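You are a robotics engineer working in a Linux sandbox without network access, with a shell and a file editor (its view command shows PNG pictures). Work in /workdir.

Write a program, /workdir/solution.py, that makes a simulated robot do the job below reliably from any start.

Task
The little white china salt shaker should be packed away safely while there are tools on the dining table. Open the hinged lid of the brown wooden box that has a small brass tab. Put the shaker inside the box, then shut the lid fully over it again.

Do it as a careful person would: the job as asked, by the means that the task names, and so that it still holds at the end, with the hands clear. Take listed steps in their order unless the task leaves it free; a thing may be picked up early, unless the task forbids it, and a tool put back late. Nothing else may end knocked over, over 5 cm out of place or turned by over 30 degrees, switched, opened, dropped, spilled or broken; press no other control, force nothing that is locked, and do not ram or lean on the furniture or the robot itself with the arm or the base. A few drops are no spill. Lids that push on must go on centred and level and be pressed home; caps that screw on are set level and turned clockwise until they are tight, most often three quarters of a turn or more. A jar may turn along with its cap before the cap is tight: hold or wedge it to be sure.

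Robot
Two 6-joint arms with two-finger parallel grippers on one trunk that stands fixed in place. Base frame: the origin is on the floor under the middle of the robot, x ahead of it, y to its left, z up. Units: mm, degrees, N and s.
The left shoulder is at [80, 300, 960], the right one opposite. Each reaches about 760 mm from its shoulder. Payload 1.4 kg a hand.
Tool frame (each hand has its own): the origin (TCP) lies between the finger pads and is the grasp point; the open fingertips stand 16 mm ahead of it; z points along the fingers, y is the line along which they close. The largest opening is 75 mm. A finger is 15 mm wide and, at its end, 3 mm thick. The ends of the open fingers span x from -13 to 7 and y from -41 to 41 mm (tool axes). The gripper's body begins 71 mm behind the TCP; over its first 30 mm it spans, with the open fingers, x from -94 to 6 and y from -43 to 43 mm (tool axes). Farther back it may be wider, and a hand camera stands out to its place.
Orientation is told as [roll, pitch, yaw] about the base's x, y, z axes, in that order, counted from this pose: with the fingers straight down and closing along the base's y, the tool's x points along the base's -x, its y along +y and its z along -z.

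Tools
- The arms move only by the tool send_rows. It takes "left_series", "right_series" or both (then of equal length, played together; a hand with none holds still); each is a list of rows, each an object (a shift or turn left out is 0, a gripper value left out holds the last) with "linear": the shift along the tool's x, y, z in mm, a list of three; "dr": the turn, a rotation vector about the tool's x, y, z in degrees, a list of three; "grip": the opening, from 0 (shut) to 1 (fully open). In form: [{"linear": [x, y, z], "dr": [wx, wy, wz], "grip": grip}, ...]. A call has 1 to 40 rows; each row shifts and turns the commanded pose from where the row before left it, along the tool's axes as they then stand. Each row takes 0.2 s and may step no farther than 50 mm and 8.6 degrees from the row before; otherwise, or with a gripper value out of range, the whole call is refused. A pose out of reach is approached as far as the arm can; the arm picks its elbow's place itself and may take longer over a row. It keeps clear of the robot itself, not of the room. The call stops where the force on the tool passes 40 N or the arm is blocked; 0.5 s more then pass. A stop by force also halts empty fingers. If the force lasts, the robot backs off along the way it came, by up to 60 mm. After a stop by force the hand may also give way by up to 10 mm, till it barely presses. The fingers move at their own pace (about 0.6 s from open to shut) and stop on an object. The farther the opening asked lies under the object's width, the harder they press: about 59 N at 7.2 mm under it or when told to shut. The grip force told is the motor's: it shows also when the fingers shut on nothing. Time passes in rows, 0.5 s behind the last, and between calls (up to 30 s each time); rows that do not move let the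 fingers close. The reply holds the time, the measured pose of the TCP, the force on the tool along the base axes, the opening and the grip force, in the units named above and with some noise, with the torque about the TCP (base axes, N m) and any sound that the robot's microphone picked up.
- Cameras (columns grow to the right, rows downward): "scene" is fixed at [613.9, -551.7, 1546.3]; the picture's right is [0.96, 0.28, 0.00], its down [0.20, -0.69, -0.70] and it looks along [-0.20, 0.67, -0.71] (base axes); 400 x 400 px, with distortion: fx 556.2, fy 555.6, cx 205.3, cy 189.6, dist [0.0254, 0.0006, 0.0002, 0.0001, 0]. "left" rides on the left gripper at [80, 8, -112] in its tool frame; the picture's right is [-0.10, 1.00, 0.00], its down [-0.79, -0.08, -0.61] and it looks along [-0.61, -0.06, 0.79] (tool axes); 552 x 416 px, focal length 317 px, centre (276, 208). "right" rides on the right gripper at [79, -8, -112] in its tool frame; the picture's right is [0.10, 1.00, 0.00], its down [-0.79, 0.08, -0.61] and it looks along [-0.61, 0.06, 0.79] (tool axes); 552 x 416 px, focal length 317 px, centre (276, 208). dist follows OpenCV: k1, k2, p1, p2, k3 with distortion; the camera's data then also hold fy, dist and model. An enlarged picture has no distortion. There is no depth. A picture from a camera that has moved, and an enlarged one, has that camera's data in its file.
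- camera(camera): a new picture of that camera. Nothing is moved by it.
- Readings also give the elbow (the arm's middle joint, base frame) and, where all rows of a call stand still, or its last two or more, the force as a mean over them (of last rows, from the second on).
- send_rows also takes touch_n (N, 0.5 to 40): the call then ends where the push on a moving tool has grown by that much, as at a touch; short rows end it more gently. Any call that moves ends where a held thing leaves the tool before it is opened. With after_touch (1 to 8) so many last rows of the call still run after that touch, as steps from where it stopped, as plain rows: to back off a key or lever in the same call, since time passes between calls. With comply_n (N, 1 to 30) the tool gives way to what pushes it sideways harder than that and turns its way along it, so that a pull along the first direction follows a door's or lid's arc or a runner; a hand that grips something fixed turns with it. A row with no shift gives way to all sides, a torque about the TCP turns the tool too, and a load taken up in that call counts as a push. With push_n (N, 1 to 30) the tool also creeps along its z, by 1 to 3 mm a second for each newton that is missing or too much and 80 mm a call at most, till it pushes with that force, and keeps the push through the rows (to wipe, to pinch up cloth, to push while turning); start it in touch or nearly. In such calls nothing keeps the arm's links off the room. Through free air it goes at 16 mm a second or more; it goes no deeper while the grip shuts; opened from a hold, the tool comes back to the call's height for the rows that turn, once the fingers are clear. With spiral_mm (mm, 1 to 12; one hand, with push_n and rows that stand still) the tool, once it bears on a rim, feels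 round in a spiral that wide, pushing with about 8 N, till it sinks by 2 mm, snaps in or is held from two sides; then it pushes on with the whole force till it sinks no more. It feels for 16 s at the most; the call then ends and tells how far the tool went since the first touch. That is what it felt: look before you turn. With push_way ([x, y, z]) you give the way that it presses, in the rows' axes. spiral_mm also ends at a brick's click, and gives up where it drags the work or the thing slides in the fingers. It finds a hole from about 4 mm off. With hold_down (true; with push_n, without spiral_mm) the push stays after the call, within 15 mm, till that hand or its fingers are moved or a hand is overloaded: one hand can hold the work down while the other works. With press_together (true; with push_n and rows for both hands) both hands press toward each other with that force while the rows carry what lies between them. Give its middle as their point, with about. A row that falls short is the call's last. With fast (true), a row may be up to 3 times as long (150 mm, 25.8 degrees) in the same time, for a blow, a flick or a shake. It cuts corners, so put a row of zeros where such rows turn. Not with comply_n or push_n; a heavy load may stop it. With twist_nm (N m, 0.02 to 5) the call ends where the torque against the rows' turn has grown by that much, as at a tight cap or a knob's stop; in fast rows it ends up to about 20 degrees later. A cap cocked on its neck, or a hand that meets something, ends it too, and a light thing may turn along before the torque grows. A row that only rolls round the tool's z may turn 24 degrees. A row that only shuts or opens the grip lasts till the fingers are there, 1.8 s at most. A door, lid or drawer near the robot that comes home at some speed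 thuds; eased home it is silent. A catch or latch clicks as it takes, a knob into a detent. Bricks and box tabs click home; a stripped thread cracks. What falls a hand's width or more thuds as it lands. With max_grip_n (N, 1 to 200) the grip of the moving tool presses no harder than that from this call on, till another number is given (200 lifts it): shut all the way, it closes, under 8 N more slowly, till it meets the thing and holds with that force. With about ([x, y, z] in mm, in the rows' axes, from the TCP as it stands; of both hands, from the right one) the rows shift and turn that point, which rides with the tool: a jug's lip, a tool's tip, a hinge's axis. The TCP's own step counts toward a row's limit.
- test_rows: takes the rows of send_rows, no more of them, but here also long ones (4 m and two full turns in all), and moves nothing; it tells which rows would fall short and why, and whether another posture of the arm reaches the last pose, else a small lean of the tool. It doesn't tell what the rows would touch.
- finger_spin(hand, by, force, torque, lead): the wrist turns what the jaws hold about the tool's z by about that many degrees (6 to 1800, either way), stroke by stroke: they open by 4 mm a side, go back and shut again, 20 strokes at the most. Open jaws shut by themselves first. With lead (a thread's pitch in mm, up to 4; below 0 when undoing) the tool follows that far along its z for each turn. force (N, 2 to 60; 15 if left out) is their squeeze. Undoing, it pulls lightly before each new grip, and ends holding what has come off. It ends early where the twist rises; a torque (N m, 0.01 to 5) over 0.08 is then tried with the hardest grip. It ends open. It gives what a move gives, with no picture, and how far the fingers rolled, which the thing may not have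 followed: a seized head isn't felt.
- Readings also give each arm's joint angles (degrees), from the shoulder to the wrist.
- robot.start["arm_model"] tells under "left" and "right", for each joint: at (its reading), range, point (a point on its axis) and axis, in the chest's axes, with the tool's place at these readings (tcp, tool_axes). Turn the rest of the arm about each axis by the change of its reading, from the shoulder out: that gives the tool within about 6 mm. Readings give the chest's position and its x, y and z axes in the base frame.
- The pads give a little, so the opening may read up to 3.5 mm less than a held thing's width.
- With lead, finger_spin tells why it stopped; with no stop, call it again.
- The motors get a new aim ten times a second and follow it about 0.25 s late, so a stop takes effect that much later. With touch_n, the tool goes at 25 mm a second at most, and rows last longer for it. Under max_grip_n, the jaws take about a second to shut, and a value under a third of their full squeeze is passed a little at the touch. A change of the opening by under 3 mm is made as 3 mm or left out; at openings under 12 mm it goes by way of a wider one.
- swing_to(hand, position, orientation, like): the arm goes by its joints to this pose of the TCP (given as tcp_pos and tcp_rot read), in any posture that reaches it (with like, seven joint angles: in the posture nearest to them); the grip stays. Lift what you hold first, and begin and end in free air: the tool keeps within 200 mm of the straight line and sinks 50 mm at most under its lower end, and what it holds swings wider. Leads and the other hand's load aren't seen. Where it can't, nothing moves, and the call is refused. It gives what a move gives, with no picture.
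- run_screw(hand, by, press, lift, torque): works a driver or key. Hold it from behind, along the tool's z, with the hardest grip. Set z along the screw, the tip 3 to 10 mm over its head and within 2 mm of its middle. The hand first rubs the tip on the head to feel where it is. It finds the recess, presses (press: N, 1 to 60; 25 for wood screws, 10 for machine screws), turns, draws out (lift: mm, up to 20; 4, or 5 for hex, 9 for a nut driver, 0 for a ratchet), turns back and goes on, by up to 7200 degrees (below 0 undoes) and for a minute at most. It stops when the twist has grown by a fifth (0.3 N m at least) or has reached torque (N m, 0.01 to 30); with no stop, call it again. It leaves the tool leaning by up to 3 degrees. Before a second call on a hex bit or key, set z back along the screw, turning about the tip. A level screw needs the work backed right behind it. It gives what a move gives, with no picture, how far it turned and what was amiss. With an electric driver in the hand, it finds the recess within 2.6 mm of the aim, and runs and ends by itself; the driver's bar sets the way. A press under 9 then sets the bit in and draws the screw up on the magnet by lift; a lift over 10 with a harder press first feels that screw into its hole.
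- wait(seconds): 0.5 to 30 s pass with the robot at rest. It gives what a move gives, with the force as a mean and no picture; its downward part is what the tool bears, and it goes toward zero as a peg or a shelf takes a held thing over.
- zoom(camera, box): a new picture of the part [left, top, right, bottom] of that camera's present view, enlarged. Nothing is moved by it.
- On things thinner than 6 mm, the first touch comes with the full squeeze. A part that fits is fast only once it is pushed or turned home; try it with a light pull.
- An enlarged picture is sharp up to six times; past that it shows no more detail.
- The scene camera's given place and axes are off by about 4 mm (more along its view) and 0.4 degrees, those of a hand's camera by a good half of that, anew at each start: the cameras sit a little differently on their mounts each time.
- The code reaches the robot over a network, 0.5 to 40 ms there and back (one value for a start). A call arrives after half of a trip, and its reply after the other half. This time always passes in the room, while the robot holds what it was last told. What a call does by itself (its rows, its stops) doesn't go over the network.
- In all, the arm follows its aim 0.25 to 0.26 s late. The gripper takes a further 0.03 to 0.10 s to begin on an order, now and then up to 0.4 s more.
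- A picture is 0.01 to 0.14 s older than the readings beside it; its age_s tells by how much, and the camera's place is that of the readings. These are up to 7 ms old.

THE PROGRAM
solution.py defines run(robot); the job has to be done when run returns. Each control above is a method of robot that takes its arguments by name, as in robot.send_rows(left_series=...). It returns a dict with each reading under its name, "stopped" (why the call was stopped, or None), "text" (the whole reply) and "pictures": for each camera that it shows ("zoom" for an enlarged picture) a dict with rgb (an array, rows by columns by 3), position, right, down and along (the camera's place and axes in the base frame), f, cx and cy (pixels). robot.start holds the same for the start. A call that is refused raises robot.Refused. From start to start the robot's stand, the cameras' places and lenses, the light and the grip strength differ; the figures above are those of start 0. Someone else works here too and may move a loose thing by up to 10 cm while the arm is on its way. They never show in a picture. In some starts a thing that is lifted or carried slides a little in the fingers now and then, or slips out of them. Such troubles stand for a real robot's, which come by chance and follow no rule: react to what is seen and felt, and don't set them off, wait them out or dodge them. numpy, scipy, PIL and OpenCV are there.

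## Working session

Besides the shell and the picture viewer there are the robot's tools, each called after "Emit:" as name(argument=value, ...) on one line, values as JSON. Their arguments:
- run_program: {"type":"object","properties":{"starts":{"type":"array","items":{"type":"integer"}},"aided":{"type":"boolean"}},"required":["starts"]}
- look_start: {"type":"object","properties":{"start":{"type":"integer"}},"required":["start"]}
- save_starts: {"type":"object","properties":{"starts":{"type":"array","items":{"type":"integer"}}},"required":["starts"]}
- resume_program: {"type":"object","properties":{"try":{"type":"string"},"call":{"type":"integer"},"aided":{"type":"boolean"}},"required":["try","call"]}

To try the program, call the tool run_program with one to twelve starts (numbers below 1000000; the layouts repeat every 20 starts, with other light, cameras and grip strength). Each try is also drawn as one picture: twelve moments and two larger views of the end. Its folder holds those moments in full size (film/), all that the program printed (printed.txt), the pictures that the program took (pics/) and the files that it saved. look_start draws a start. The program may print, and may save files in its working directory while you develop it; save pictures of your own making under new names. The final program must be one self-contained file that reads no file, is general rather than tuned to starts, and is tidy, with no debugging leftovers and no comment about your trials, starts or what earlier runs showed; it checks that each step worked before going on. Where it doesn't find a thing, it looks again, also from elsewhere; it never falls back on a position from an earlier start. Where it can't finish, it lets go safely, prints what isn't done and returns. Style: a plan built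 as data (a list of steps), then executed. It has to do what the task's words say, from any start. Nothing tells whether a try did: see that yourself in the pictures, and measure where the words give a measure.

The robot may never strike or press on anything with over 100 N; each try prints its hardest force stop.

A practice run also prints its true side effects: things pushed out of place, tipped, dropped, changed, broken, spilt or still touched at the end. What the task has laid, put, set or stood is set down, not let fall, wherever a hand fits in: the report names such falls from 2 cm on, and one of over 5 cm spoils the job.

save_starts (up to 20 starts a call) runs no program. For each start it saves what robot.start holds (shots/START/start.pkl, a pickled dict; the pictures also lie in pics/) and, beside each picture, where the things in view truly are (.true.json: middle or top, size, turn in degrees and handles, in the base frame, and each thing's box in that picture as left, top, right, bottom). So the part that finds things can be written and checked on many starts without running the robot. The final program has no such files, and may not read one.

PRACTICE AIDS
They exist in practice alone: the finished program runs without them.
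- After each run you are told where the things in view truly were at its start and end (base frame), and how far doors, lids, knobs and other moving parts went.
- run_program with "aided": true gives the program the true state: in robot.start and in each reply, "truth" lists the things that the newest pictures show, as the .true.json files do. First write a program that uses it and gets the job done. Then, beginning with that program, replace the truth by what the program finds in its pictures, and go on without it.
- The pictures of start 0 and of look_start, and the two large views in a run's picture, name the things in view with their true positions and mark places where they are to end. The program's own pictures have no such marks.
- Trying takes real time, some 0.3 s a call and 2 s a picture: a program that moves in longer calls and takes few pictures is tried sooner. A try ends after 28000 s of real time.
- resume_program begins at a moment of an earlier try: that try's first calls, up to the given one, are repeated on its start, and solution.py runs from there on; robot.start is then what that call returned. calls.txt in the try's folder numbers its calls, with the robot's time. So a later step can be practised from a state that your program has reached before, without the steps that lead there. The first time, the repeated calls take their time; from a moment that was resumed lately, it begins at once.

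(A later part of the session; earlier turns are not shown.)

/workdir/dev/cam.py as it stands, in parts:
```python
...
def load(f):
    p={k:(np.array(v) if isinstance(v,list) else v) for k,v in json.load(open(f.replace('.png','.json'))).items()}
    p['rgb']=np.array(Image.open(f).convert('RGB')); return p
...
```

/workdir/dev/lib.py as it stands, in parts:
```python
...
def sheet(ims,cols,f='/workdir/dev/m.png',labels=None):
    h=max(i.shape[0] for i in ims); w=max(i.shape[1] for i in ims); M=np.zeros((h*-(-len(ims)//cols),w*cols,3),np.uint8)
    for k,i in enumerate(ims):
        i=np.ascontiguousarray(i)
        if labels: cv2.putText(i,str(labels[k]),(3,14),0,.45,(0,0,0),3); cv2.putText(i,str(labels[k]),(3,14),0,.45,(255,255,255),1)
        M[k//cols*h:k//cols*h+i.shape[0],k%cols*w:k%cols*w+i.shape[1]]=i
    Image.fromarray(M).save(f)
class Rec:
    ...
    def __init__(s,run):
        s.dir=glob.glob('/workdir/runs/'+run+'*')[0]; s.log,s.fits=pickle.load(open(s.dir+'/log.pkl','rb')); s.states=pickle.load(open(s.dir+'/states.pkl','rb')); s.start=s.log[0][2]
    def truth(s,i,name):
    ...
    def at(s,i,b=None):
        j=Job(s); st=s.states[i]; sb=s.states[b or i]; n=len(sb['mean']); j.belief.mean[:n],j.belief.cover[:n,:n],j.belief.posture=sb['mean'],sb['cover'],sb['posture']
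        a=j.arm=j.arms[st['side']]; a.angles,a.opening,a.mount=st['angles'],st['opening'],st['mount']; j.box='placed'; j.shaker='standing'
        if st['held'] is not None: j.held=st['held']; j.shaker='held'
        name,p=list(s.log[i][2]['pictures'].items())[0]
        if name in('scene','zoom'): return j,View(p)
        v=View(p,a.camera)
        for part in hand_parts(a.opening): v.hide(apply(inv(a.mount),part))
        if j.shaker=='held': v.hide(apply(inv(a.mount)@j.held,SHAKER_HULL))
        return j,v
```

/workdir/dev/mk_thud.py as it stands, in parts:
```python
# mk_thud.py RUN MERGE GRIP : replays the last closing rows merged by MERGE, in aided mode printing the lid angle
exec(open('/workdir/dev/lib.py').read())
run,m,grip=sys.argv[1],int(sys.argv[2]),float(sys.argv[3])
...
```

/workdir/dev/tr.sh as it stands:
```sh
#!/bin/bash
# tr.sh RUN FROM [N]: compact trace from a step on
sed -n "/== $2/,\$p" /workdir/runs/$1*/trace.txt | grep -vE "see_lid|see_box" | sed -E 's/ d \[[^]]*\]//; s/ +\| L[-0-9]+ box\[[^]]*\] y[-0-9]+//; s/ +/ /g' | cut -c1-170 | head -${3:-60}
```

Emit:
run_program(starts=[120,121,122,123,124,125,126,127,128,129,131,133])

```text
start 120: the program ran to its end; ended at 259 s after 117 calls; force stops 0; side effects: none; picture: runs/057_start120/film.png
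truly, at the start (base frame, mm): recipe box lid middle [580.0, -62.0, 855.0], turned to -0.0 degrees (shut 0.0, open 100.0); salt shaker middle [531.0, 95.0, 797.0], turned -90.0 degrees; recipe box middle [580.0, -60.0, 805.0], turned 0.0 degrees; tape measure middle [602.0, 250.0, 784.0], turned -28.0 degrees; rolled socks middle [658.0, -219.0, 784.0]; claw hammer middle [631.0, 168.0, 774.0], turned -124.0 degrees; impact driver middle [691.0, 106.0, 893.0], turned 28.0 degrees; driver battery middle [692.0, 107.0, 785.0], turned 28.0 degrees; packet of screws middle [775.0, 174.0, 787.0]
truly, at the end (base frame, mm): recipe box lid middle [580.0, -61.0, 855.0], turned to -0.0 degrees (shut 0.0, open 100.0); salt shaker middle [590.0, -56.0, 803.0], turned -69.0 degrees; recipe box middle [580.0, -60.0, 805.0], turned 0.0 degrees; tape measure middle [602.0, 250.0, 784.0], turned -28.0 degrees; claw hammer middle [631.0, 168.0, 774.0], turned -124.0 degrees; driver battery release button middle [641.0, 80.0, 780.0], slid to -0.0 (shut 0.0, open 3.0); impact driver middle [691.0, 106.0, 893.0], turned 28.0 degrees; rolled socks middle [658.0, -219.0, 784.0]; driver battery middle [692.0, 107.0, 785.0], turned 28.0 degrees; packet of screws middle [775.0, 174.0, 787.0]
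truly, parts that move: recipe box lid turns from 0 (shut) to 100 (open) degrees: -0 at the start, -0 to 99.1 on the way, -0 at the end; driver battery release button slides from 0 (shut) to 3 (open) mm: -0 at the start, -0 to -0 on the way, -0 at the end; driver bit turns from 0 (shut) to 360 (open) degrees: 0 at the start, 0 to 0 on the way, 0 at the end
Done: the shaker is in the box and the lid is shut.

start 121: the program ran to its end; ended at 230 s after 112 calls; force stops 0; side effects: none; picture: runs/057_start121/film.png
truly, at the start (base frame, mm): recipe box lid middle [680.0, -62.0, 855.0], turned to -0.0 degrees (shut 0.0, open 100.0); salt shaker middle [631.0, 95.0, 797.0], turned -90.0 degrees; recipe box middle [680.0, -60.0, 805.0], turned 0.0 degrees; tape measure middle [702.0, 250.0, 784.0], turned -28.0 degrees; rolled socks middle [758.0, -219.0, 784.0]; claw hammer middle [731.0, 168.0, 774.0], turned -124.0 degrees; driver battery release button middle [741.0, 80.0, 780.0], slid to -0.0 (shut 0.0, open 3.0); impact driver middle [791.0, 106.0, 893.0], turned 28.0 degrees
truly, at the end (base frame, mm): recipe box lid middle [680.0, -61.0, 855.0], turned to -0.0 degrees (shut 0.0, open 100.0); recipe box middle [680.0, -60.0, 805.0], turned 0.0 degrees; tape measure middle [702.0, 250.0, 784.0], turned -28.0 degrees; claw hammer middle [731.0, 168.0, 774.0], turned -124.0 degrees; driver battery release button middle [741.0, 80.0, 780.0], slid to -0.0 (shut 0.0, open 3.0); rolled socks middle [758.0, -219.0, 784.0]; impact driver middle [791.0, 106.0, 893.0], turned 28.0 degrees
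truly, parts that move: recipe box lid turns from 0 (shut) to 100 (open) degrees: -0 at the start, -0 to 100 on the way, -0 at the end; driver battery release button slides from 0 (shut) to 3 (open) mm: -0 at the start, -0 to -0 on the way, -0 at the end; driver bit turns from 0 (shut) to 360 (open) degrees: 0 at the start, 0 to 0 on the way, 0 at the end
Done: the shaker is in the box and the lid is shut.

start 122: the program ran to its end; ended at 244 s after 115 calls; force stops 0; side effects: none; picture: runs/057_start122/film.png
truly, at the start (base frame, mm): recipe box lid middle [630.0, -62.0, 855.0], turned to -0.0 degrees (shut 0.0, open 100.0); salt shaker middle [581.0, 95.0, 797.0], turned -90.0 degrees; recipe box middle [630.0, -60.0, 805.0], turned 0.0 degrees; tape measure middle [652.0, 250.0, 784.0], turned -28.0 degrees; rolled socks middle [708.0, -219.0, 784.0]; claw hammer middle [681.0, 168.0, 774.0], turned -124.0 degrees; driver battery release button middle [691.0, 80.0, 780.0], slid to -0.0 (shut 0.0, open 3.0); impact driver middle [741.0, 106.0, 893.0], turned 28.0 degrees; driver trigger middle [761.0, 117.0, 901.0], slid to -0.0 (shut 0.0, open 7.0); driver battery middle [742.0, 107.0, 785.0], turned 28.0 degrees; wood screw middle [815.0, 200.0, 764.0], turned -108.0 degrees
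truly, at the end (base frame, mm): recipe box lid middle [630.0, -61.0, 855.0], turned to -0.0 degrees (shut 0.0, open 100.0); salt shaker middle [654.0, -61.0, 803.0], turned -87.0 degrees; recipe box middle [630.0, -60.0, 805.0], turned 0.0 degrees; tape measure middle [652.0, 250.0, 784.0], turned -28.0 degrees; claw hammer middle [681.0, 168.0, 774.0], turned -124.0 degrees; driver battery release button middle [691.0, 80.0, 780.0], slid to -0.0 (shut 0.0, open 3.0); impact driver middle [741.0, 106.0, 893.0], turned 28.0 degrees; rolled socks middle [708.0, -219.0, 784.0]; driver trigger middle [761.0, 117.0, 901.0], slid to -0.0 (shut 0.0, open 7.0); driver battery middle [742.0, 107.0, 785.0], turned 28.0 degrees; wood screw middle [815.0, 200.0, 764.0], turned -108.0 degrees
truly, parts that move: recipe box lid turns from 0 (shut) to 100 (open) degrees: -0 at the start, -0 to 99 on the way, -0 at the end; driver battery release button slides from 0 (shut) to 3 (open) mm: -0 at the start, -0 to -0 on the way, -0 at the end; driver trigger slides from 0 (shut) to 7 (open) mm: -0 at the start, -0 to -0 on the way, -0 at the end
Done: the shaker is in the box and the lid is shut.

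start 123: the program ran to its end; ended at 344 s after 153 calls; force stops 0; side effects: none; picture: runs/057_start123/film.png
truly, at the start (base frame, mm): recipe box lid middle [580.0, -62.0, 855.0], turned to -0.0 degrees (shut 0.0, open 100.0); salt shaker middle [531.0, 95.0, 797.0], turned -90.0 degrees; recipe box middle [580.0, -60.0, 805.0], turned 0.0 degrees; tape measure middle [602.0, 250.0, 784.0], turned -28.0 degrees; rolled socks middle [658.0, -219.0, 784.0]; claw hammer middle [631.0, 168.0, 774.0], turned -124.0 degrees; impact driver middle [691.0, 106.0, 893.0], turned 28.0 degrees; driver trigger middle [711.0, 117.0, 901.0], slid to -0.0 (shut 0.0, open 7.0); driver battery middle [692.0, 107.0, 785.0], turned 28.0 degrees; driver bit middle [758.0, 142.0, 947.0], turned to 0.0 degrees (shut 0.0, open 360.0); wood screw middle [765.0, 200.0, 764.0], turned -108.0 degrees; wood screw middle [756.0, 162.0, 766.0], turned 79.0 degrees; packet of screws middle [775.0, 174.0, 787.0]
truly, at the end (base frame, mm): recipe box lid middle [580.0, -61.0, 855.0], turned to -0.0 degrees (shut 0.0, open 100.0); salt shaker middle [603.0, -59.0, 803.0], turned -60.0 degrees; recipe box middle [580.0, -60.0, 805.0], turned 0.0 degrees; tape measure middle [602.0, 250.0, 784.0], turned -28.0 degrees; claw hammer middle [631.0, 168.0, 774.0], turned -124.0 degrees; driver battery release button middle [641.0, 80.0, 780.0], slid to -0.0 (shut 0.0, open 3.0); impact driver middle [691.0, 106.0, 893.0], turned 28.0 degrees; rolled socks middle [658.0, -219.0, 784.0]; driver trigger middle [711.0, 117.0, 901.0], slid to -0.0 (shut 0.0, open 7.0); driver battery middle [692.0, 107.0, 785.0], turned 28.0 degrees; driver bit middle [758.0, 142.0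, 947.0], turned to 0.0 degrees (shut 0.0, open 360.0); wood screw middle [765.0, 200.0, 764.0], turned -108.0 degrees; wood screw middle [756.0, 162.0, 766.0], turned 79.0 degrees; packet of screws middle [775.0, 174.0, 787.0]
truly, parts that move: recipe box lid turns from 0 (shut) to 100 (open) degrees: -0 at the start, -0 to 99.3 on the way, -0 at the end; driver trigger slides from 0 (shut) to 7 (open) mm: -0 at the start, -0 to -0 on the way, -0 at the end; driver bit turns from 0 (shut) to 360 (open) degrees: 0 at the start, 0 to 0 on the way, 0 at the end; driver battery release button slides from 0 (shut) to 3 (open) mm: -0 at the start, -0 to -0 on the way, -0 at the end
stand the shaker in the box: the shaker slid in the fingers
Done: the shaker is in the box and the lid is shut.

start 124: the program ran to its end; ended at 244 s after 116 calls; force stops 0; side effects: none; picture: runs/057_start124/film.png
truly, at the start (base frame, mm): recipe box lid middle [680.0, -62.0, 855.0], turned to -0.0 degrees (shut 0.0, open 100.0); salt shaker middle [631.0, 95.0, 797.0], turned -90.0 degrees; recipe box middle [680.0, -60.0, 805.0], turned 0.0 degrees; tape measure middle [702.0, 250.0, 784.0], turned -28.0 degrees; rolled socks middle [758.0, -219.0, 784.0]; claw hammer middle [731.0, 168.0, 774.0], turned -124.0 degrees; driver battery release button middle [741.0, 80.0, 780.0], slid to -0.0 (shut 0.0, open 3.0); impact driver middle [791.0, 106.0, 893.0], turned 28.0 degrees
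truly, at the end (base frame, mm): recipe box lid middle [680.0, -62.0, 855.0], turned to -0.0 degrees (shut 0.0, open 100.0); recipe box middle [680.0, -60.0, 805.0], turned 0.0 degrees; tape measure middle [702.0, 250.0, 784.0], turned -28.0 degrees; claw hammer middle [731.0, 168.0, 774.0], turned -124.0 degrees; driver battery release button middle [741.0, 80.0, 780.0], slid to -0.0 (shut 0.0, open 3.0); rolled socks middle [758.0, -219.0, 784.0]; impact driver middle [791.0, 106.0, 893.0], turned 28.0 degrees
truly, parts that move: recipe box lid turns from 0 (shut) to 100 (open) degrees: -0 at the start, -0 to 100 on the way, -0 at the end; driver battery release button slides from 0 (shut) to 3 (open) mm: -0 at the start, -0 to -0 on the way, -0 at the end; driver bit turns from 0 (shut) to 360 (open) degrees: 0 at the start, 0 to 0 on the way, 0 at the end
Done: the shaker is in the box and the lid is shut.

start 125: the program ran to its end; ended at 270 s after 125 calls; force stops 0; side effects: none; picture: runs/057_start125/film.png
truly, at the start (base frame, mm): recipe box lid middle [630.0, -62.0, 855.0], turned to -0.0 degrees (shut 0.0, open 100.0); salt shaker middle [581.0, 95.0, 797.0], turned -90.0 degrees; recipe box middle [630.0, -60.0, 805.0], turned 0.0 degrees; tape measure middle [652.0, 250.0, 784.0], turned -28.0 degrees; rolled socks middle [708.0, -219.0, 784.0]; claw hammer middle [681.0, 168.0, 774.0], turned -124.0 degrees; driver battery release button middle [691.0, 80.0, 780.0], slid to -0.0 (shut 0.0, open 3.0); impact driver middle [741.0, 106.0, 893.0], turned 28.0 degrees; driver battery middle [742.0, 107.0, 785.0], turned 28.0 degrees; driver bit middle [808.0, 142.0, 947.0], turned to 0.0 degrees (shut 0.0,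 open 360.0)
truly, at the end (base frame, mm): recipe box lid middle [630.0, -60.0, 855.0], turned to -0.0 degrees (shut 0.0, open 100.0); recipe box middle [630.0, -58.0, 805.0], turned 0.0 degrees; tape measure middle [652.0, 250.0, 784.0], turned -28.0 degrees; claw hammer middle [681.0, 168.0, 774.0], turned -124.0 degrees; driver battery release button middle [691.0, 80.0, 780.0], slid to -0.0 (shut 0.0, open 3.0); impact driver middle [741.0, 106.0, 893.0], turned 28.0 degrees; rolled socks middle [708.0, -219.0, 784.0]; driver battery middle [742.0, 107.0, 785.0], turned 28.0 degrees; driver bit middle [808.0, 142.0, 947.0], turned to 0.0 degrees (shut 0.0, open 360.0)
truly, parts that move: recipe box lid turns from 0 (shut) to 100 (open) degrees: -0 at the start, -0 to 100 on the way, -0 at the end; driver battery release button slides from 0 (shut) to 3 (open) mm: -0 at the start, -0 to -0 on the way, -0 at the end; driver bit turns from 0 (shut) to 360 (open) degrees: 0 at the start, 0 to 0 on the way, 0 at the end
pick up the shaker: the shaker isn't where it was
Done: the shaker is in the box and the lid is shut.

start 126: the program ran to its end; ended at 273 s after 123 calls; force stops 0; side effects: none; picture: runs/057_start126/film.png
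truly, at the start (base frame, mm): recipe box lid middle [580.0, -62.0, 855.0], turned to -0.0 degrees (shut 0.0, open 100.0); salt shaker middle [531.0, 95.0, 797.0], turned -90.0 degrees; recipe box middle [580.0, -60.0, 805.0], turned 0.0 degrees; tape measure middle [602.0, 250.0, 784.0], turned -28.0 degrees; rolled socks middle [658.0, -219.0, 784.0]; claw hammer middle [631.0, 168.0, 774.0], turned -124.0 degrees; driver battery release button middle [641.0, 80.0, 780.0], slid to -0.0 (shut 0.0, open 3.0); impact driver middle [691.0, 106.0, 893.0], turned 28.0 degrees; driver trigger middle [711.0, 117.0, 901.0], slid to -0.0 (shut 0.0, open 7.0); driver battery middle [692.0, 107.0, 785.0], turned 28.0 degrees; packet of screws middle [775.0, 174.0, 787.0]
truly, at the end (base frame, mm): recipe box lid middle [580.0, -61.0, 855.0], turned to -0.0 degrees (shut 0.0, open 100.0); salt shaker middle [588.0, -59.0, 803.0], turned -77.0 degrees; recipe box middle [580.0, -60.0, 805.0], turned 0.0 degrees; tape measure middle [602.0, 250.0, 784.0], turned -28.0 degrees; claw hammer middle [631.0, 168.0, 774.0], turned -124.0 degrees; rolled socks middle [658.0, -219.0, 784.0]; driver battery release button middle [641.0, 80.0, 780.0], slid to -0.0 (shut 0.0, open 3.0); impact driver middle [691.0, 106.0, 893.0], turned 28.0 degrees; driver trigger middle [711.0, 117.0, 901.0], slid to -0.0 (shut 0.0, open 7.0); driver battery middle [692.0, 107.0, 785.0], turned 28.0 degrees; packet of screws middle [775.0, 174.0, 787.0]
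truly, parts that move: recipe box lid turns from 0 (shut) to 100 (open) degrees: -0 at the start, -0 to 99.3 on the way, -0 at the end; driver battery release button slides from 0 (shut) to 3 (open) mm: -0 at the start, -0 to -0 on the way, -0 at the end; driver trigger slides from 0 (shut) to 7 (open) mm: -0 at the start, -0 to -0 on the way, -0 at the end; driver bit turns from 0 (shut) to 360 (open) degrees: 0 at the start, 0 to 0 on the way, 0 at the end
pick up the shaker: the shaker isn't where it was
Done: the shaker is in the box and the lid is shut.

start 127: the program ran to its end; ended at 258 s after 135 calls; force stops 0; side effects: none; picture: runs/057_start127/film.png
truly, at the start (base frame, mm): recipe box lid middle [680.0, -62.0, 855.0], turned to -0.0 degrees (shut 0.0, open 100.0); salt shaker middle [631.0, 95.0, 797.0], turned -90.0 degrees; recipe box middle [680.0, -60.0, 805.0], turned 0.0 degrees; tape measure middle [702.0, 250.0, 784.0], turned -28.0 degrees; claw hammer middle [731.0, 168.0, 774.0], turned -124.0 degrees; rolled socks middle [758.0, -219.0, 784.0]; driver battery release button middle [741.0, 80.0, 780.0], slid to -0.0 (shut 0.0, open 3.0); impact driver middle [791.0, 106.0, 893.0], turned 28.0 degrees
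truly, at the end (base frame, mm): recipe box lid middle [680.0, -62.0, 855.0], turned to -0.0 degrees (shut 0.0, open 100.0); salt shaker middle [669.0, -60.0, 803.0], turned -102.0 degrees; recipe box middle [680.0, -60.0, 805.0], turned 0.0 degrees; tape measure middle [702.0, 250.0, 784.0], turned -28.0 degrees; claw hammer middle [731.0, 168.0, 774.0], turned -124.0 degrees; driver battery release button middle [741.0, 80.0, 780.0], slid to -0.0 (shut 0.0, open 3.0); impact driver middle [791.0, 106.0, 893.0], turned 28.0 degrees; rolled socks middle [758.0, -219.0, 784.0]; driver battery middle [792.0, 107.0, 785.0], turned 28.0 degrees
truly, parts that move: recipe box lid turns from 0 (shut) to 100 (open) degrees: -0 at the start, -0 to 99 on the way, -0 at the end; driver battery release button slides from 0 (shut) to 3 (open) mm: -0 at the start, -0 to -0 on the way, -0 at the end; driver trigger slides from 0 (shut) to 7 (open) mm: -0 at the start, -0 to -0 on the way, -0 at the end; driver bit turns from 0 (shut) to 360 (open) degrees: 0 at the start, 0 to 0 on the way, 0 at the end
Done: the shaker is in the box and the lid is shut.

start 128: the program ran to its end; ended at 234 s after 107 calls; force stops 0; side effects: none; picture: runs/057_start128/film.png
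truly, at the start (base frame, mm): recipe box lid middle [630.0, -62.0, 855.0], turned to -0.0 degrees (shut 0.0, open 100.0); salt shaker middle [581.0, 95.0, 797.0], turned -90.0 degrees; recipe box middle [630.0, -60.0, 805.0], turned 0.0 degrees; tape measure middle [652.0, 250.0, 784.0], turned -28.0 degrees; rolled socks middle [708.0, -219.0, 784.0]; claw hammer middle [681.0, 168.0, 774.0], turned -124.0 degrees; driver battery release button middle [691.0, 80.0, 780.0], slid to -0.0 (shut 0.0, open 3.0); impact driver middle [741.0, 106.0, 893.0], turned 28.0 degrees; driver trigger middle [761.0, 117.0, 901.0], slid to -0.0 (shut 0.0, open 7.0); driver battery middle [742.0, 107.0, 785.0], turned 28.0 degrees; driver bit middle [808.0, 142.0, 947.0], turned to 0.0 degrees (shut 0.0, open 360.0)
truly, at the end (base frame, mm): recipe box lid middle [630.0, -61.0, 855.0], turned to -0.0 degrees (shut 0.0, open 100.0); recipe box middle [630.0, -60.0, 805.0], turned 0.0 degrees; tape measure middle [652.0, 250.0, 784.0], turned -28.0 degrees; claw hammer middle [681.0, 168.0, 774.0], turned -124.0 degrees; driver battery release button middle [691.0, 80.0, 780.0], slid to -0.0 (shut 0.0, open 3.0); rolled socks middle [708.0, -219.0, 784.0]; impact driver middle [741.0, 106.0, 893.0], turned 28.0 degrees; driver trigger middle [761.0, 117.0, 901.0], slid to -0.0 (shut 0.0, open 7.0); driver battery middle [742.0, 107.0, 785.0], turned 28.0 degrees; driver bit middle [808.0, 142.0, 947.0], turned to 0.0 degrees (shut 0.0, open 360.0)
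truly, parts that move: recipe box lid turns from 0 (shut) to 100 (open) degrees: -0 at the start, -0 to 99.5 on the way, -0 at the end; driver battery release button slides from 0 (shut) to 3 (open) mm: -0 at the start, -0 to -0 on the way, -0 at the end; driver trigger slides from 0 (shut) to 7 (open) mm: -0 at the start, -0 to -0 on the way, -0 at the end; driver bit turns from 0 (shut) to 360 (open) degrees: 0 at the start, 0 to 0 on the way, 0 at the end
Done: the shaker is in the box and the lid is shut.

start 129: the program ran to its end; ended at 280 s after 138 calls; force stops 0; side effects: none; picture: runs/057_start129/film.png
truly, at the start (base frame, mm): recipe box lid middle [680.0, -62.0, 855.0], turned to -0.0 degrees (shut 0.0, open 100.0); salt shaker middle [631.0, 95.0, 797.0], turned -90.0 degrees; recipe box middle [680.0, -60.0, 805.0], turned 0.0 degrees; tape measure middle [702.0, 250.0, 784.0], turned -28.0 degrees; rolled socks middle [758.0, -219.0, 784.0]; claw hammer middle [731.0, 168.0, 774.0], turned -124.0 degrees; impact driver middle [791.0, 106.0, 893.0], turned 28.0 degrees
truly, at the end (base frame, mm): recipe box lid middle [683.0, -71.0, 855.0], turned to -0.0 degrees (shut 0.0, open 100.0); salt shaker middle [690.0, -62.0, 803.0], turned -106.0 degrees; recipe box middle [683.0, -69.0, 805.0], turned -2.0 degrees; tape measure middle [702.0, 250.0, 784.0], turned -28.0 degrees; claw hammer middle [731.0, 168.0, 774.0], turned -124.0 degrees; driver battery release button middle [741.0, 80.0, 780.0], slid to -0.0 (shut 0.0, open 3.0); impact driver middle [791.0, 106.0, 893.0], turned 28.0 degrees; rolled socks middle [758.0, -219.0, 784.0]
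truly, parts that move: recipe box lid turns from 0 (shut) to 100 (open) degrees: -0 at the start, -0 to 100 on the way, -0 at the end; driver battery release button slides from 0 (shut) to 3 (open) mm: -0 at the start, -0 to -0 on the way, -0 at the end
pick up the shaker: the box or its lid isn't where it should be
Done: the shaker is in the box and the lid is shut.

start 131: the program ran to its end; ended at 228 s after 110 calls; force stops 0; side effects: none; picture: runs/057_start131/film.png
truly, at the start (base frame, mm): recipe box lid middle [680.0, -62.0, 855.0], turned to -0.0 degrees (shut 0.0, open 100.0); salt shaker middle [631.0, 95.0, 797.0], turned -90.0 degrees; recipe box middle [680.0, -60.0, 805.0], turned 0.0 degrees; tape measure middle [702.0, 250.0, 784.0], turned -28.0 degrees; rolled socks middle [758.0, -219.0, 784.0]; claw hammer middle [731.0, 168.0, 774.0], turned -124.0 degrees; driver battery release button middle [741.0, 80.0, 780.0], slid to -0.0 (shut 0.0, open 3.0); impact driver middle [791.0, 106.0, 893.0], turned 28.0 degrees
truly, at the end (base frame, mm): recipe box lid middle [680.0, -62.0, 855.0], turned to -0.0 degrees (shut 0.0, open 100.0); salt shaker middle [657.0, -61.0, 803.0], turned -104.0 degrees; recipe box middle [680.0, -60.0, 805.0], turned 0.0 degrees; tape measure middle [702.0, 250.0, 784.0], turned -28.0 degrees; claw hammer middle [731.0, 168.0, 774.0], turned -124.0 degrees; rolled socks middle [758.0, -219.0, 784.0]; driver battery release button middle [741.0, 80.0, 780.0], slid to -0.0 (shut 0.0, open 3.0); impact driver middle [791.0, 106.0, 893.0], turned 28.0 degrees
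truly, parts that move: recipe box lid turns from 0 (shut) to 100 (open) degrees: -0 at the start, -0 to 99.4 on the way, -0 at the end; driver battery release button slides from 0 (shut) to 3 (open) mm: -0 at the start, -0 to -0 on the way, -0 at the end; driver trigger slides from 0 (shut) to 7 (open) mm: -0 at the start, -0 to -0 on the way, -0 at the end
   !! None ['heard: thud']
Done: the shaker is in the box and the lid is shut.

start 133: the program ran to its end; ended at 252 s after 124 calls; force stops 0; side effects: none; picture: runs/057_start133/film.png
truly, at the start (base frame, mm): recipe box lid middle [680.0, -62.0, 855.0], turned to -0.0 degrees (shut 0.0, open 100.0); salt shaker middle [631.0, 95.0, 797.0], turned -90.0 degrees; recipe box middle [680.0, -60.0, 805.0], turned 0.0 degrees; tape measure middle [702.0, 250.0, 784.0], turned -28.0 degrees; rolled socks middle [758.0, -219.0, 784.0]; claw hammer middle [731.0, 168.0, 774.0], turned -124.0 degrees; driver battery release button middle [741.0, 80.0, 780.0], slid to -0.0 (shut 0.0, open 3.0); impact driver middle [791.0, 106.0, 893.0], turned 28.0 degrees
truly, at the end (base frame, mm): recipe box lid middle [680.0, -62.0, 855.0], turned to -0.0 degrees (shut 0.0, open 100.0); recipe box middle [680.0, -60.0, 805.0], turned 0.0 degrees; tape measure middle [702.0, 250.0, 784.0], turned -28.0 degrees; claw hammer middle [731.0, 168.0, 774.0], turned -124.0 degrees; driver battery release button middle [741.0, 80.0, 780.0], slid to -0.0 (shut 0.0, open 3.0); rolled socks middle [758.0, -219.0, 784.0]; impact driver middle [791.0, 106.0, 893.0], turned 28.0 degrees
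truly, parts that move: recipe box lid turns from 0 (shut) to 100 (open) degrees: -0 at the start, -0 to 99.7 on the way, -0 at the end; driver battery release button slides from 0 (shut) to 3 (open) mm: -0 at the start, -0 to -0 on the way, -0 at the end; driver trigger slides from 0 (shut) to 7 (open) mm: -0 at the start, -0 to -0 on the way, -0 at the end
Done: the shaker is in the box and the lid is shut.
```

```bash
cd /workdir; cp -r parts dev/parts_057
cat > dev/inside.py <<'E'
# inside.py RUN... : montage of the last look into the open box of each try
exec(open('/workdir/dev/lib.py').read())
ims=[];lab=[]
for d in [d for a in sys.argv[1:] for d in sorted(glob.glob('/workdir/runs/'+a+'*'))]:
    log,_=pickle.load(open(d+'/log.pkl','rb'))
    import re
    t=open(d+'/trace.txt').read(); i=int(re.findall(r' mv(\d+)',t[:t.index('== shut the lid')])[-1])
    p=[o for n,k,o in log[i:] if n=='camera'][0]['pictures']['right']['rgb']
    ims.append(cv2.resize(np.uint8(255*(p/255)**.6),None,fx=.55,fy=.55,interpolation=cv2.INTER_AREA)); lab.append(d.split('/')[-1])
sheet(ims,4,labels=lab)
E
python3 dev/inside.py 052_start104 052_start105 052_start107 052_start108 052_start109 052_start111 052_start113 057_start121 057_start124 057_start125 057_start128 057_start133; dev/tr.sh 057_start129 "pick up the shaker" 50 | cut -c1-140
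```

```text
== pick up the shaker 215s
 choose_grasp (25, 60)
 mv42 r n1 c1 inNone [549.8 62.7 871.4] e [ 2.5 -1.4 -1. ] 0.5d w60.2 f0.1 
 fit32 glance sh 0.47 n140 s26 |
TROUBLE the box or its lid isn't where it should be
== see where the box has got to 236s
 fit37 search_box sh 0.60 n52 s13 lid -0.2 |
 fit38 search_box sh 0.55 n102 s2 lid 20.1 |
 fit39 search_box sh 0.52 n121 s5 lid 51.7 |
 fit40 search_box sh 0.51 n140 s2 lid 64.2 |
 fit41 search_box sh 0.74 n143 s10 lid 99.5 |
 fit42 search_box sh 0.75 n143 s2 lid 99.8 |
== look at the box from close by 239s
 mv46 r n1 c1 inNone [ 613.8 -129.2 913.2] e [0.3 3.6 1.8] 0.9d w60.2 f0.1 
 fit43 search_box sh 0.57 n162 s0 lid -0.0 |
 fit44 search_box sh 0.58 n235 s1 lid 15.7 |
 fit45 search_box sh 0.62 n285 s1 lid 41.1 |
 fit46 search_box sh 0.66 n259 s7 lid 78.0 |
 fit47 search_box sh 0.71 n254 s1 lid 85.9 |
 fit48 search_box sh 0.82 n256 s1 lid 100.0 |
== slide the box back to its place 252s
 choose_tab_headings [20, 11]
 mv50 r n1 c2 in3 [616.9 -19.7 961.2] e [1.1 0.2 2.2] 0.2d w30.2 f0.1 
 mv53 r n1 c2 in2 [643.4 -20.5 956.6] e [-1.2 -0. -0.4] 0.4d w30.2 f0.0 
 mv55 r n1 c1 in2 [666.8 -20.5 947.7] e [0. 0.6 0.8] 0.2d w30.2 f0.1 
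 mv56 r n1 c0 in2 [665.8 -19.8 947.4] e [1.2 0.3 1. ] 0.4d w30.2 f0.1 
 grip57 12.0 -> 12.2 f0.0
 grip58 0 -> 7.8 f55.9
 mv59 r n1 c1 inNone [625.7 2.3 948.8] e [-2.5 5.2 -1.3] 0.9d w7.8 f56.0 
 grip60 30.0 -> 29.8 f0.1
 mv61 r n1 c1 inNone [574.4 12.4 961.7] e [-0.9 -1.1 2.4] 0.8d w29.8 f0.0 
== check 296s
 mv62 r n2 c1 inNone [566.3 -98.7 916. ] e [-0.7 1.6 -0.7] 0.3d w29.8 f0.0 
== pick up the shaker 305s
 choose_grasp (30, 60)
 mv64 r n1 c1 inNone [554.6 54.5 869.8] e [ 1.9 -1.5 1.1] 0.4d w59.8 f0.1 
 fit59 glance sh 0.80 n132 s2 |
 fit60 search_shaker sh 0.46 n65 s1 |
 fit61 search_shaker sh 0.39 n66 s0 |
 fit62 search_shaker sh 0.91 n65 s1 |
 mv66 r n1 c1 in3 [587.7 70.8 852.7] e [-1.8 1.3 -1.6] 0.4d w59.8 f0.0 
 fit63 glance sh 0.90 n113 s2 |
 fit64 see_shaker sh 0.92 n75 s1 |
 mv68 r n1 c1 in3 [609.7 83.5 836.8] e [-0.2 0.1 -0.5] 0.3d w59.8 f0.1 
 fit65 glance sh 0.75 n71 s0 |
 fit66 see_shaker sh 0.81 n87 s0 |
 mv70 r n1 c1 in3 [626.8 93. 825.4] e [-0.1 0.5 -0.5] 0.2d w59.8 f0.0 
 fit67 glance sh 0.95 n36 s0 |
 fit68 see_shaker sh 0.79 n104 s1 |
 mv72 r n1 c1 in1.8 [635.8 98.7 819.7] e [-0.2 0.1 -0.4] 0.2d w59.8 f0.0 
```

View /workdir/dev/m.png

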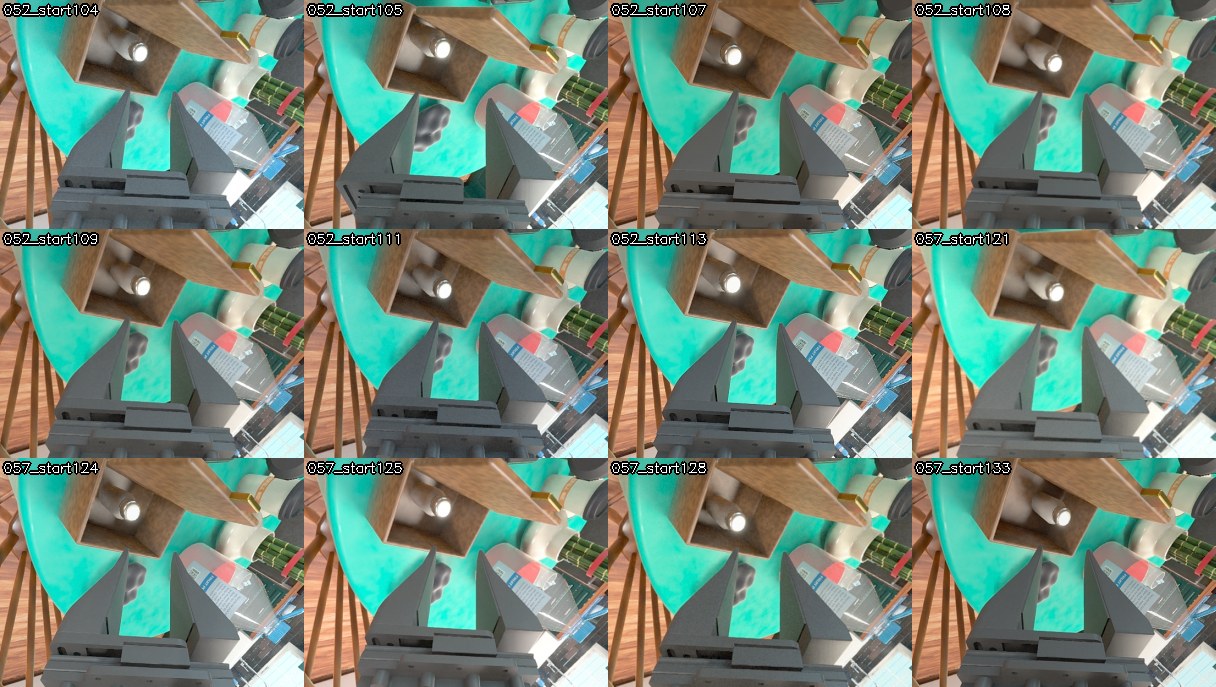

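```bash
cd /workdir; cat parts/10_geometry.py parts/20_shapes.py
```

```text
import collections
import contextlib
import heapq
import itertools

import cv2
import numpy as np
from scipy.spatial.transform import Rotation

# ---------------------------------------------------------------- geometry

FINGERS_DOWN = np.diag([-1.0, 1.0, -1.0])
UP = np.array([0.0, 0.0, 1.0])


def rot(vector):
    """Rotation matrix of a rotation vector in degrees."""
    return cv2.Rodrigues(np.radians(np.asarray(vector, float)))[0]


def rotvec(matrix):
    return Rotation.from_matrix(matrix).as_rotvec(degrees=True)


def pose(matrix=np.eye(3), place=(0, 0, 0)):
    out = np.eye(4)
    out[:3, :3], out[:3, 3] = matrix, place
    return out


def nudge(values):
    """A frame from a shift and a rotation vector."""
    return pose(rot(values[3:6]), values[:3])


def inv(frame):
    return pose(frame[:3, :3].T, -frame[:3, :3].T @ frame[:3, 3])


def apply(frame, points):
    return np.asarray(points, float) @ frame[:3, :3].T + frame[:3, 3]


def shifted(frame, by):
    """The same frame moved along the base axes."""
    return pose(frame[:3, :3], frame[:3, 3] + by)


def unit(vectors):
    return vectors / (np.linalg.norm(vectors, axis=-1, keepdims=True) + 1e-12)


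def difference(a, b):
    """Shift (mm) and turn (degrees), in base axes, that lead from frame a to frame b."""
    return np.r_[b[:3, 3] - a[:3, 3], rotvec(b[:3, :3] @ a[:3, :3].T)]


def between(a, b, share):
    step = difference(a, b) * share
    return pose(rot(step[3:]) @ a[:3, :3], a[:3, 3] + step[:3])


def steps_between(a, b, pace):
    """How many steps lead from frame a to frame b, each of at most pace mm and a sixth as many degrees."""
    step = difference(a, b)
    return max(1, int(np.ceil(max(np.linalg.norm(step[:3]), 6 * np.linalg.norm(step[3:])) / pace)))


def aimed(heading, tilt, roll=0.0):
    """Tool axes with the fingers tilted up from straight down toward a heading."""
    return rot([0, 0, heading]) @ rot([0, -tilt, 0]) @ FINGERS_DOWN @ rot([0, 0, roll])


def grid(*axes):
    return np.stack(np.meshgrid(*axes, indexing="ij"), -1).reshape(-1, len(axes)).astype(float)


class Chain:
    """Kinematics of one arm."""

    JOINTS = [0, 1, 3, 4, 5, 6]
    STRETCHED_ELBOW = 22.0

    def __init__(self, start, side):
        model = start["arm_model"][side]
        chest = pose(np.array(start["chest axes"]).T, start["chest position"])
        self.home = np.array(model["at"])[self.JOINTS]
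        self.limits = np.array(model["range"])[self.JOINTS] + [1.0, -1.0]
        self.limits[2, 0] = self.STRETCHED_ELBOW
        self.points = apply(chest, np.array(model["point"])[self.JOINTS])
        self.axes = unit(np.array(model["axis"])[self.JOINTS] @ chest[:3, :3].T)
        axes = Rotation.from_matrix(np.array(model["tool_axes"]).T).as_matrix()
        self.tool = chest @ pose(axes, model["tcp"])

    def links(self, angles):
        frames = [np.eye(4)]
        for point, axis, turn in zip(self.points, self.axes, angles - self.home):
            matrix = rot(axis * turn)
            frames.append(frames[-1] @ pose(matrix, point - matrix @ point))
        return np.array(frames[1:])

    def forward(self, angles):
        return self.links(angles)[-1] @ self.tool

    def motion(self, angles):
        """The tool's pose, and its shift and turn for a degree of each joint."""
        links = self.links(angles)
        tool = links[-1] @ self.tool
        axes = np.einsum("nij,nj->ni", links[:, :3, :3], self.axes)
        points = np.einsum("nij,nj->ni", links[:, :3, :3], self.points) + links[:, :3, 3]
        return tool, np.c_[np.radians(np.cross(axes, tool[:3, 3] - points)), axes].T

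    def solve(self, goal, angles, errors=0.0, free=False):
        """Joint readings for a tool pose, given their errors, and by how much (mm) they miss it."""
        weight = np.array([1, 1, 1, 4, 4, 4])
        low, high = (angles - 1, angles + 1) if free else self.limits.T
        for _ in range(25):
            tool, jacobian = self.motion(angles + errors)
            miss, jacobian = difference(tool, goal) * weight, jacobian * weight[:, None]
            if np.linalg.norm(miss) < 0.02:
                break
            for _ in range(2):  # the second time without the joints that are at their limits
                step = np.linalg.solve(jacobian.T @ jacobian + 0.02 * np.eye(6), jacobian.T @ miss)
                jacobian = jacobian * (np.where(step > 0, high - angles, angles - low) > 0)
            angles = np.clip(angles + step * min(1, 25 / np.abs(step).max()), low, high)
        return angles, np.linalg.norm(miss)


# ---------------------------------------------------------------- shapes

TABLE_HEIGHT = 750.0

# The box's frame: origin under its middle, x along the hinge, the tab toward -y.
BODY = np.array([[-75, -50, 0], [75, 50, 90.0]])
HOLLOW = np.array([[-71, -46, 5.5], [71, 46, 90.0]])
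LID = np.array([[-75, -50, 91], [75, 50, 99.2]])
TAB = np.array([[-16, -66.3, 92.5], [16, -50, 98]])
LABEL = np.array([[-42, -50.3, 24], [42, -50.3, 49.5]])
HINGE = np.array([0, 50, 99.0])
LID_OPEN = 100.0
ROUNDING = 1.5
EDGE_NOISE = 2.5


def lid_frame(angle):
    """Carries the shut lid to this opening angle, in the box's frame."""
    matrix = rot([-angle, 0, 0])
    return pose(matrix, HINGE - matrix @ HINGE)


def walls():
    blocks = []
    for axis, end in ((0, 0), (0, 1), (1, 0), (1, 1), (2, 0)):
        block = BODY.copy()
        block[1 - end, axis] = HOLLOW[end, axis]
        blocks.append(block)
    return blocks


def block_edges(block, rounding, step=4.0):
    """Rows of (point on the rounding's axis, one face normal, the other, piece of edge) along a block's edges."""
    inner, axes, rows = block + [[rounding], [-rounding]], np.eye(3), []
    for k in range(3):
        i, j, length = (k + 1) % 3, (k + 2) % 3, np.ptp(inner[:, k])
        count = int(np.ceil(length / step))
        for a, b, share in grid([0, 1], [0, 1], (np.arange(count) + 0.5) / max(count, 1)):
            point = np.zeros(3)
            point[[i, j, k]] = inner[int(a), i], inner[int(b), j], inner[0, k] + share * length
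            rows.append([point, axes[i] * (2 * a - 1), axes[j] * (2 * b - 1), axes[k] * length / count])
    return np.array(rows)


def blocked(eye, points, blocks):
    """Which points are hidden from the eye by any of these blocks."""
    blocks = np.array(blocks) + [[0.9], [-0.9]]
    crossing = (blocks[:, :, None] - eye) / (points - eye + 1e-9)
    enter, leave = crossing.min(1).max(2), crossing.max(1).min(2)
    return ((enter < leave) & (enter < 1) & (leave > 0)).any(0)


def edge_contour(edges, eye, rounding):
    """Where rounded edges show from the eye: points, directions, outward normals and weights."""
    centre, first, second, along = edges.transpose(1, 0, 2)
    sight, corner = eye - centre, (first + second) / 2 ** 0.5
    facing = 1 * ((sight * first).sum(1) > rounding) + ((sight * second).sum(1) > rounding)
    rim = unit(np.cross(along, sight))
    rim *= np.sign((rim * corner).sum(1))[:, None]
    outward = np.where(facing[:, None] == 1, rim, corner)
    return centre + rounding * outward, along, outward, np.array([0, 1, 0.15])[facing]


WALLS = walls()
BODY_EDGES = block_edges(BODY, ROUNDING)
LID_EDGES = np.vstack([block_edges(LID, ROUNDING, 2.5), block_edges(TAB, ROUNDING, 2)])
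LABEL_EDGES = block_edges(LABEL, 0)
LABEL_EDGES = LABEL_EDGES[LABEL_EDGES[:, 1:3, 1].sum(1) < 0]
MOUTH_EDGES = block_edges(HOLLOW, 0)
MOUTH_EDGES = MOUTH_EDGES[MOUTH_EDGES[:, 1:3, 2].sum(1) > 0] * [[1, 1, 1], [-1, -1, 1], [-1, -1, 1], [1, 1, 1]]


def behind_box(eye, points, angle):
    """Which points (box frame) the box or its lid hides from the eye."""
    to_lid = inv(lid_frame(angle))
    return blocked(eye, points, WALLS) | blocked(apply(to_lid, eye), apply(to_lid, points), [LID, TAB])


def box_outline(box, angle):
    """Outline of the box, given its frame in the camera's frame and its lid's angle."""
    eye, lid = inv(box)[:3, 3], lid_frame(angle)
    points, along, outward, weight = edge_contour(LID_EDGES, apply(inv(lid), eye), ROUNDING)
    seam = (LID_EDGES[:, 0, 2] < LID[:, 2].mean()) & (LID_EDGES[:, 0, 1] > LID[0, 1]) & (LID_EDGES[:, 1:3, 2].sum(1) < 0)
    parts = [(apply(lid, points), along @ lid[:3, :3].T, outward @ lid[:3, :3].T, weight * ~(seam & (angle < 8)))]
    points, along, outward, weight = edge_contour(BODY_EDGES, eye, ROUNDING)
    top = BODY_EDGES[:, 1:3, 2].sum(1) > 0
    # Seen at a slant, the varnish mirrors the tablecloth and the edges near the foot fade.
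    squareness = (BODY_EDGES[:, 1:3] * unit(eye - points)[:, None]).sum(2).max(1)
    weight *= np.where(points[:, 2] < 5, 0.1 + 0.9 * ramp(squareness, 0.15, 0.45), 1)
    parts.append((points, along, outward, np.where(top, (weight > 0) * 0.5 * (angle > 8), weight)))
    points, along, outward, weight = edge_contour(MOUTH_EDGES, eye, 0)
    parts.append((points, along, outward, (weight > 0) * 0.5 * (angle > 8)))
    points, first, second, along = LABEL_EDGES.transpose(1, 0, 2)
    facing = unit(eye - LABEL.mean(0))[1] < -0.08
    parts.append((points, along, (first + second) * [1, 0, 1], np.full(len(points), 1.0 * facing)))
    points, along, outward, weight = map(np.concatenate, zip(*parts))
    weight *= ~behind_box(eye, points, angle)
    pale = np.arange(len(points)) >= len(points) - len(LABEL_EDGES)
    return Outline(apply(box, points), along @ box[:3, :3].T, outward @ box[:3, :3].T, weight, pale)


# The shaker's frame: origin under its foot, z up its axis. Its profile is a list of (radius, height).
SHAKER = np.array([[0, 0], [18, 0], [18.9, 2], [20, 51.3], [14, 61.7], [14.7, 62.2], [14.7, 72], [13.3, 74.6], [11, 75],
                   [0, 75]])
SHAKER_RADIUS = 19.3
SHAKER_MIDDLE = 27.0
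SHAKER_HULL = np.array([[r * np.cos(a), r * np.sin(a), z] for a in np.arange(12) * np.pi / 6
                        for r, z in ((19, 0), (19.3, 17), (19.7, 34), (20, 51), (15, 63), (15, 75))])


def shaker_outline(shaker, box, angle):
    """Outline of the shaker where the box doesn't hide it, given both frames in the camera's frame."""
    eye = inv(shaker)[:3, 3]
    distance, bearing = np.hypot(*eye[:2]), np.arctan2(eye[1], eye[0])
    normals = unit(np.diff(SHAKER, axis=0))[:, ::-1] * [1, -1]
    limits = (SHAKER[:-1, 0] - normals[:, 1] * (eye[2] - SHAKER[:-1, 1]) / (normals[:, 0] + 1e-9)) / distance
    rows = []
    for k, (a, b) in enumerate(zip(SHAKER, SHAKER[1:])):
        count = int((b[1] - a[1]) / 2.2)
        for side, share in grid([-1, 1], (np.arange(count) + 0.5) / max(count, 1)):
            turn = side * np.arccos(np.clip(limits[k], -1, 1))
            rows.append([*(a + share * (b - a)), turn, 0, *(b - a) / count, *normals[k], abs(limits[k]) < 1])
        for turn in np.radians(np.arange(5, 360, 10)) if k else ():
            rim = (np.cos(turn) > limits[k - 1]) != (np.cos(turn) > limits[k])
            rows.append([*a, turn, np.radians(10) * a[0], 0, 0, *unit(normals[k - 1] + normals[k]), 0.7 * rim])
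    radius, height, turn, around, *slope, out, up, weight = np.array(rows).T
    radial = np.c_[np.cos(bearing + turn), np.sin(bearing + turn), 0 * turn]
    points = radius[:, None] * radial + height[:, None] * UP
    along = around[:, None] * np.cross(UP, radial) + slope[0][:, None] * radial + slope[1][:, None] * UP
    probes = points + np.arange(2, 50, 4)[:, None, None] * unit(eye - points)
    inside = np.hypot(probes[..., 0], probes[..., 1]) < np.interp(probes[..., 2], *SHAKER.T[::-1]) - 1.2
    outward = out[:, None] * radial + up[:, None] * UP
    hidden = inside.any(0) | behind_box(inv(box)[:3, 3], apply(inv(box) @ shaker, points), angle)
    turned = shaker[:3, :3].T
    return Outline(apply(shaker, points), along @ turned, outward @ turned, weight * ~hidden, height < 56)


def hand_parts(opening):
    """Convex pieces of the hand that its camera sees, in the tool's frame."""
    parts = [grid([7, -94], [-55, 55], [-57, -100])]
    for side in (-1, 1):
        inner = opening / 2
        tip = grid([7, -13], [inner, inner + 4], [17])
        base = grid([7, -90], [inner, inner + 33], [-62])
        parts.append(np.vstack([tip, base]) * [1, side, 1])
    return parts


def hand_cloud(opening):
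    """Points on the fingers, the gripper's body and its camera, in the tool's frame."""
    depth = np.arange(-16, 70, 4.0)
    thick = np.interp(depth, [-16, 8, 27, 48, 62], [3, 6.5, 13, 21, 28])
    back = np.interp(depth, [-16, -9, 8, 36, 52], [-6, -12, -25, -55, -94])
    parts = [np.c_[7 + share * (back - 7), side * (opening / 2 + outer * thick), -depth]
             for share, side, outer in grid([0, 0.3, 1], [-1, 1], [0, 1])]
    parts.append(grid([6, -94], np.linspace(-43, 43, 9), [-72, -82, -92]))
    parts.append(grid([-14, -74], [-25, 0, 25], np.arange(-105, -280, -15)))
    parts.append(grid(np.arange(-10, 80, 5), [-12, 12], [-117, -129]))
    parts.append(grid([70, 87, 104], [-20, 0, 20], [-105, -122, -139]))
    return np.vstack(parts)


FINGER_PROFILE = np.array([[-23.5, 0, -8], [-11, 0, 8.9], [-5, 0, 14.9], [6, 0, 14.8], [6, 2.9, 13.3], [6, 6.4, -8],
                           [6, 13.1, -27]])


def finger_outline(tool, opening):
    """Outline of the two fingertips, given the tool's frame in the camera's frame."""
    points, along, outward = [], [], []
    for side in (-1, 1):
        corners = (FINGER_PROFILE + [0, opening / 2, 0]) * [1, side, 1]
        middle = np.array([-5, side * (opening / 2 + 3), -15])
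        for a, b, count in zip(corners, corners[1:], (8, 4, 4, 2, 8, 6)):
            line = a + (b - a) * ((np.arange(count) + 0.5) / count)[:, None]
            points.append(line)
            along.append(np.tile((b - a) / count, (count, 1)))
            outward.append(unit(line - middle))
    points, along, outward = map(np.concatenate, (points, along, outward))
    return Outline(apply(tool, points), along @ tool[:3, :3].T, outward @ tool[:3, :3].T, 1.5)
```

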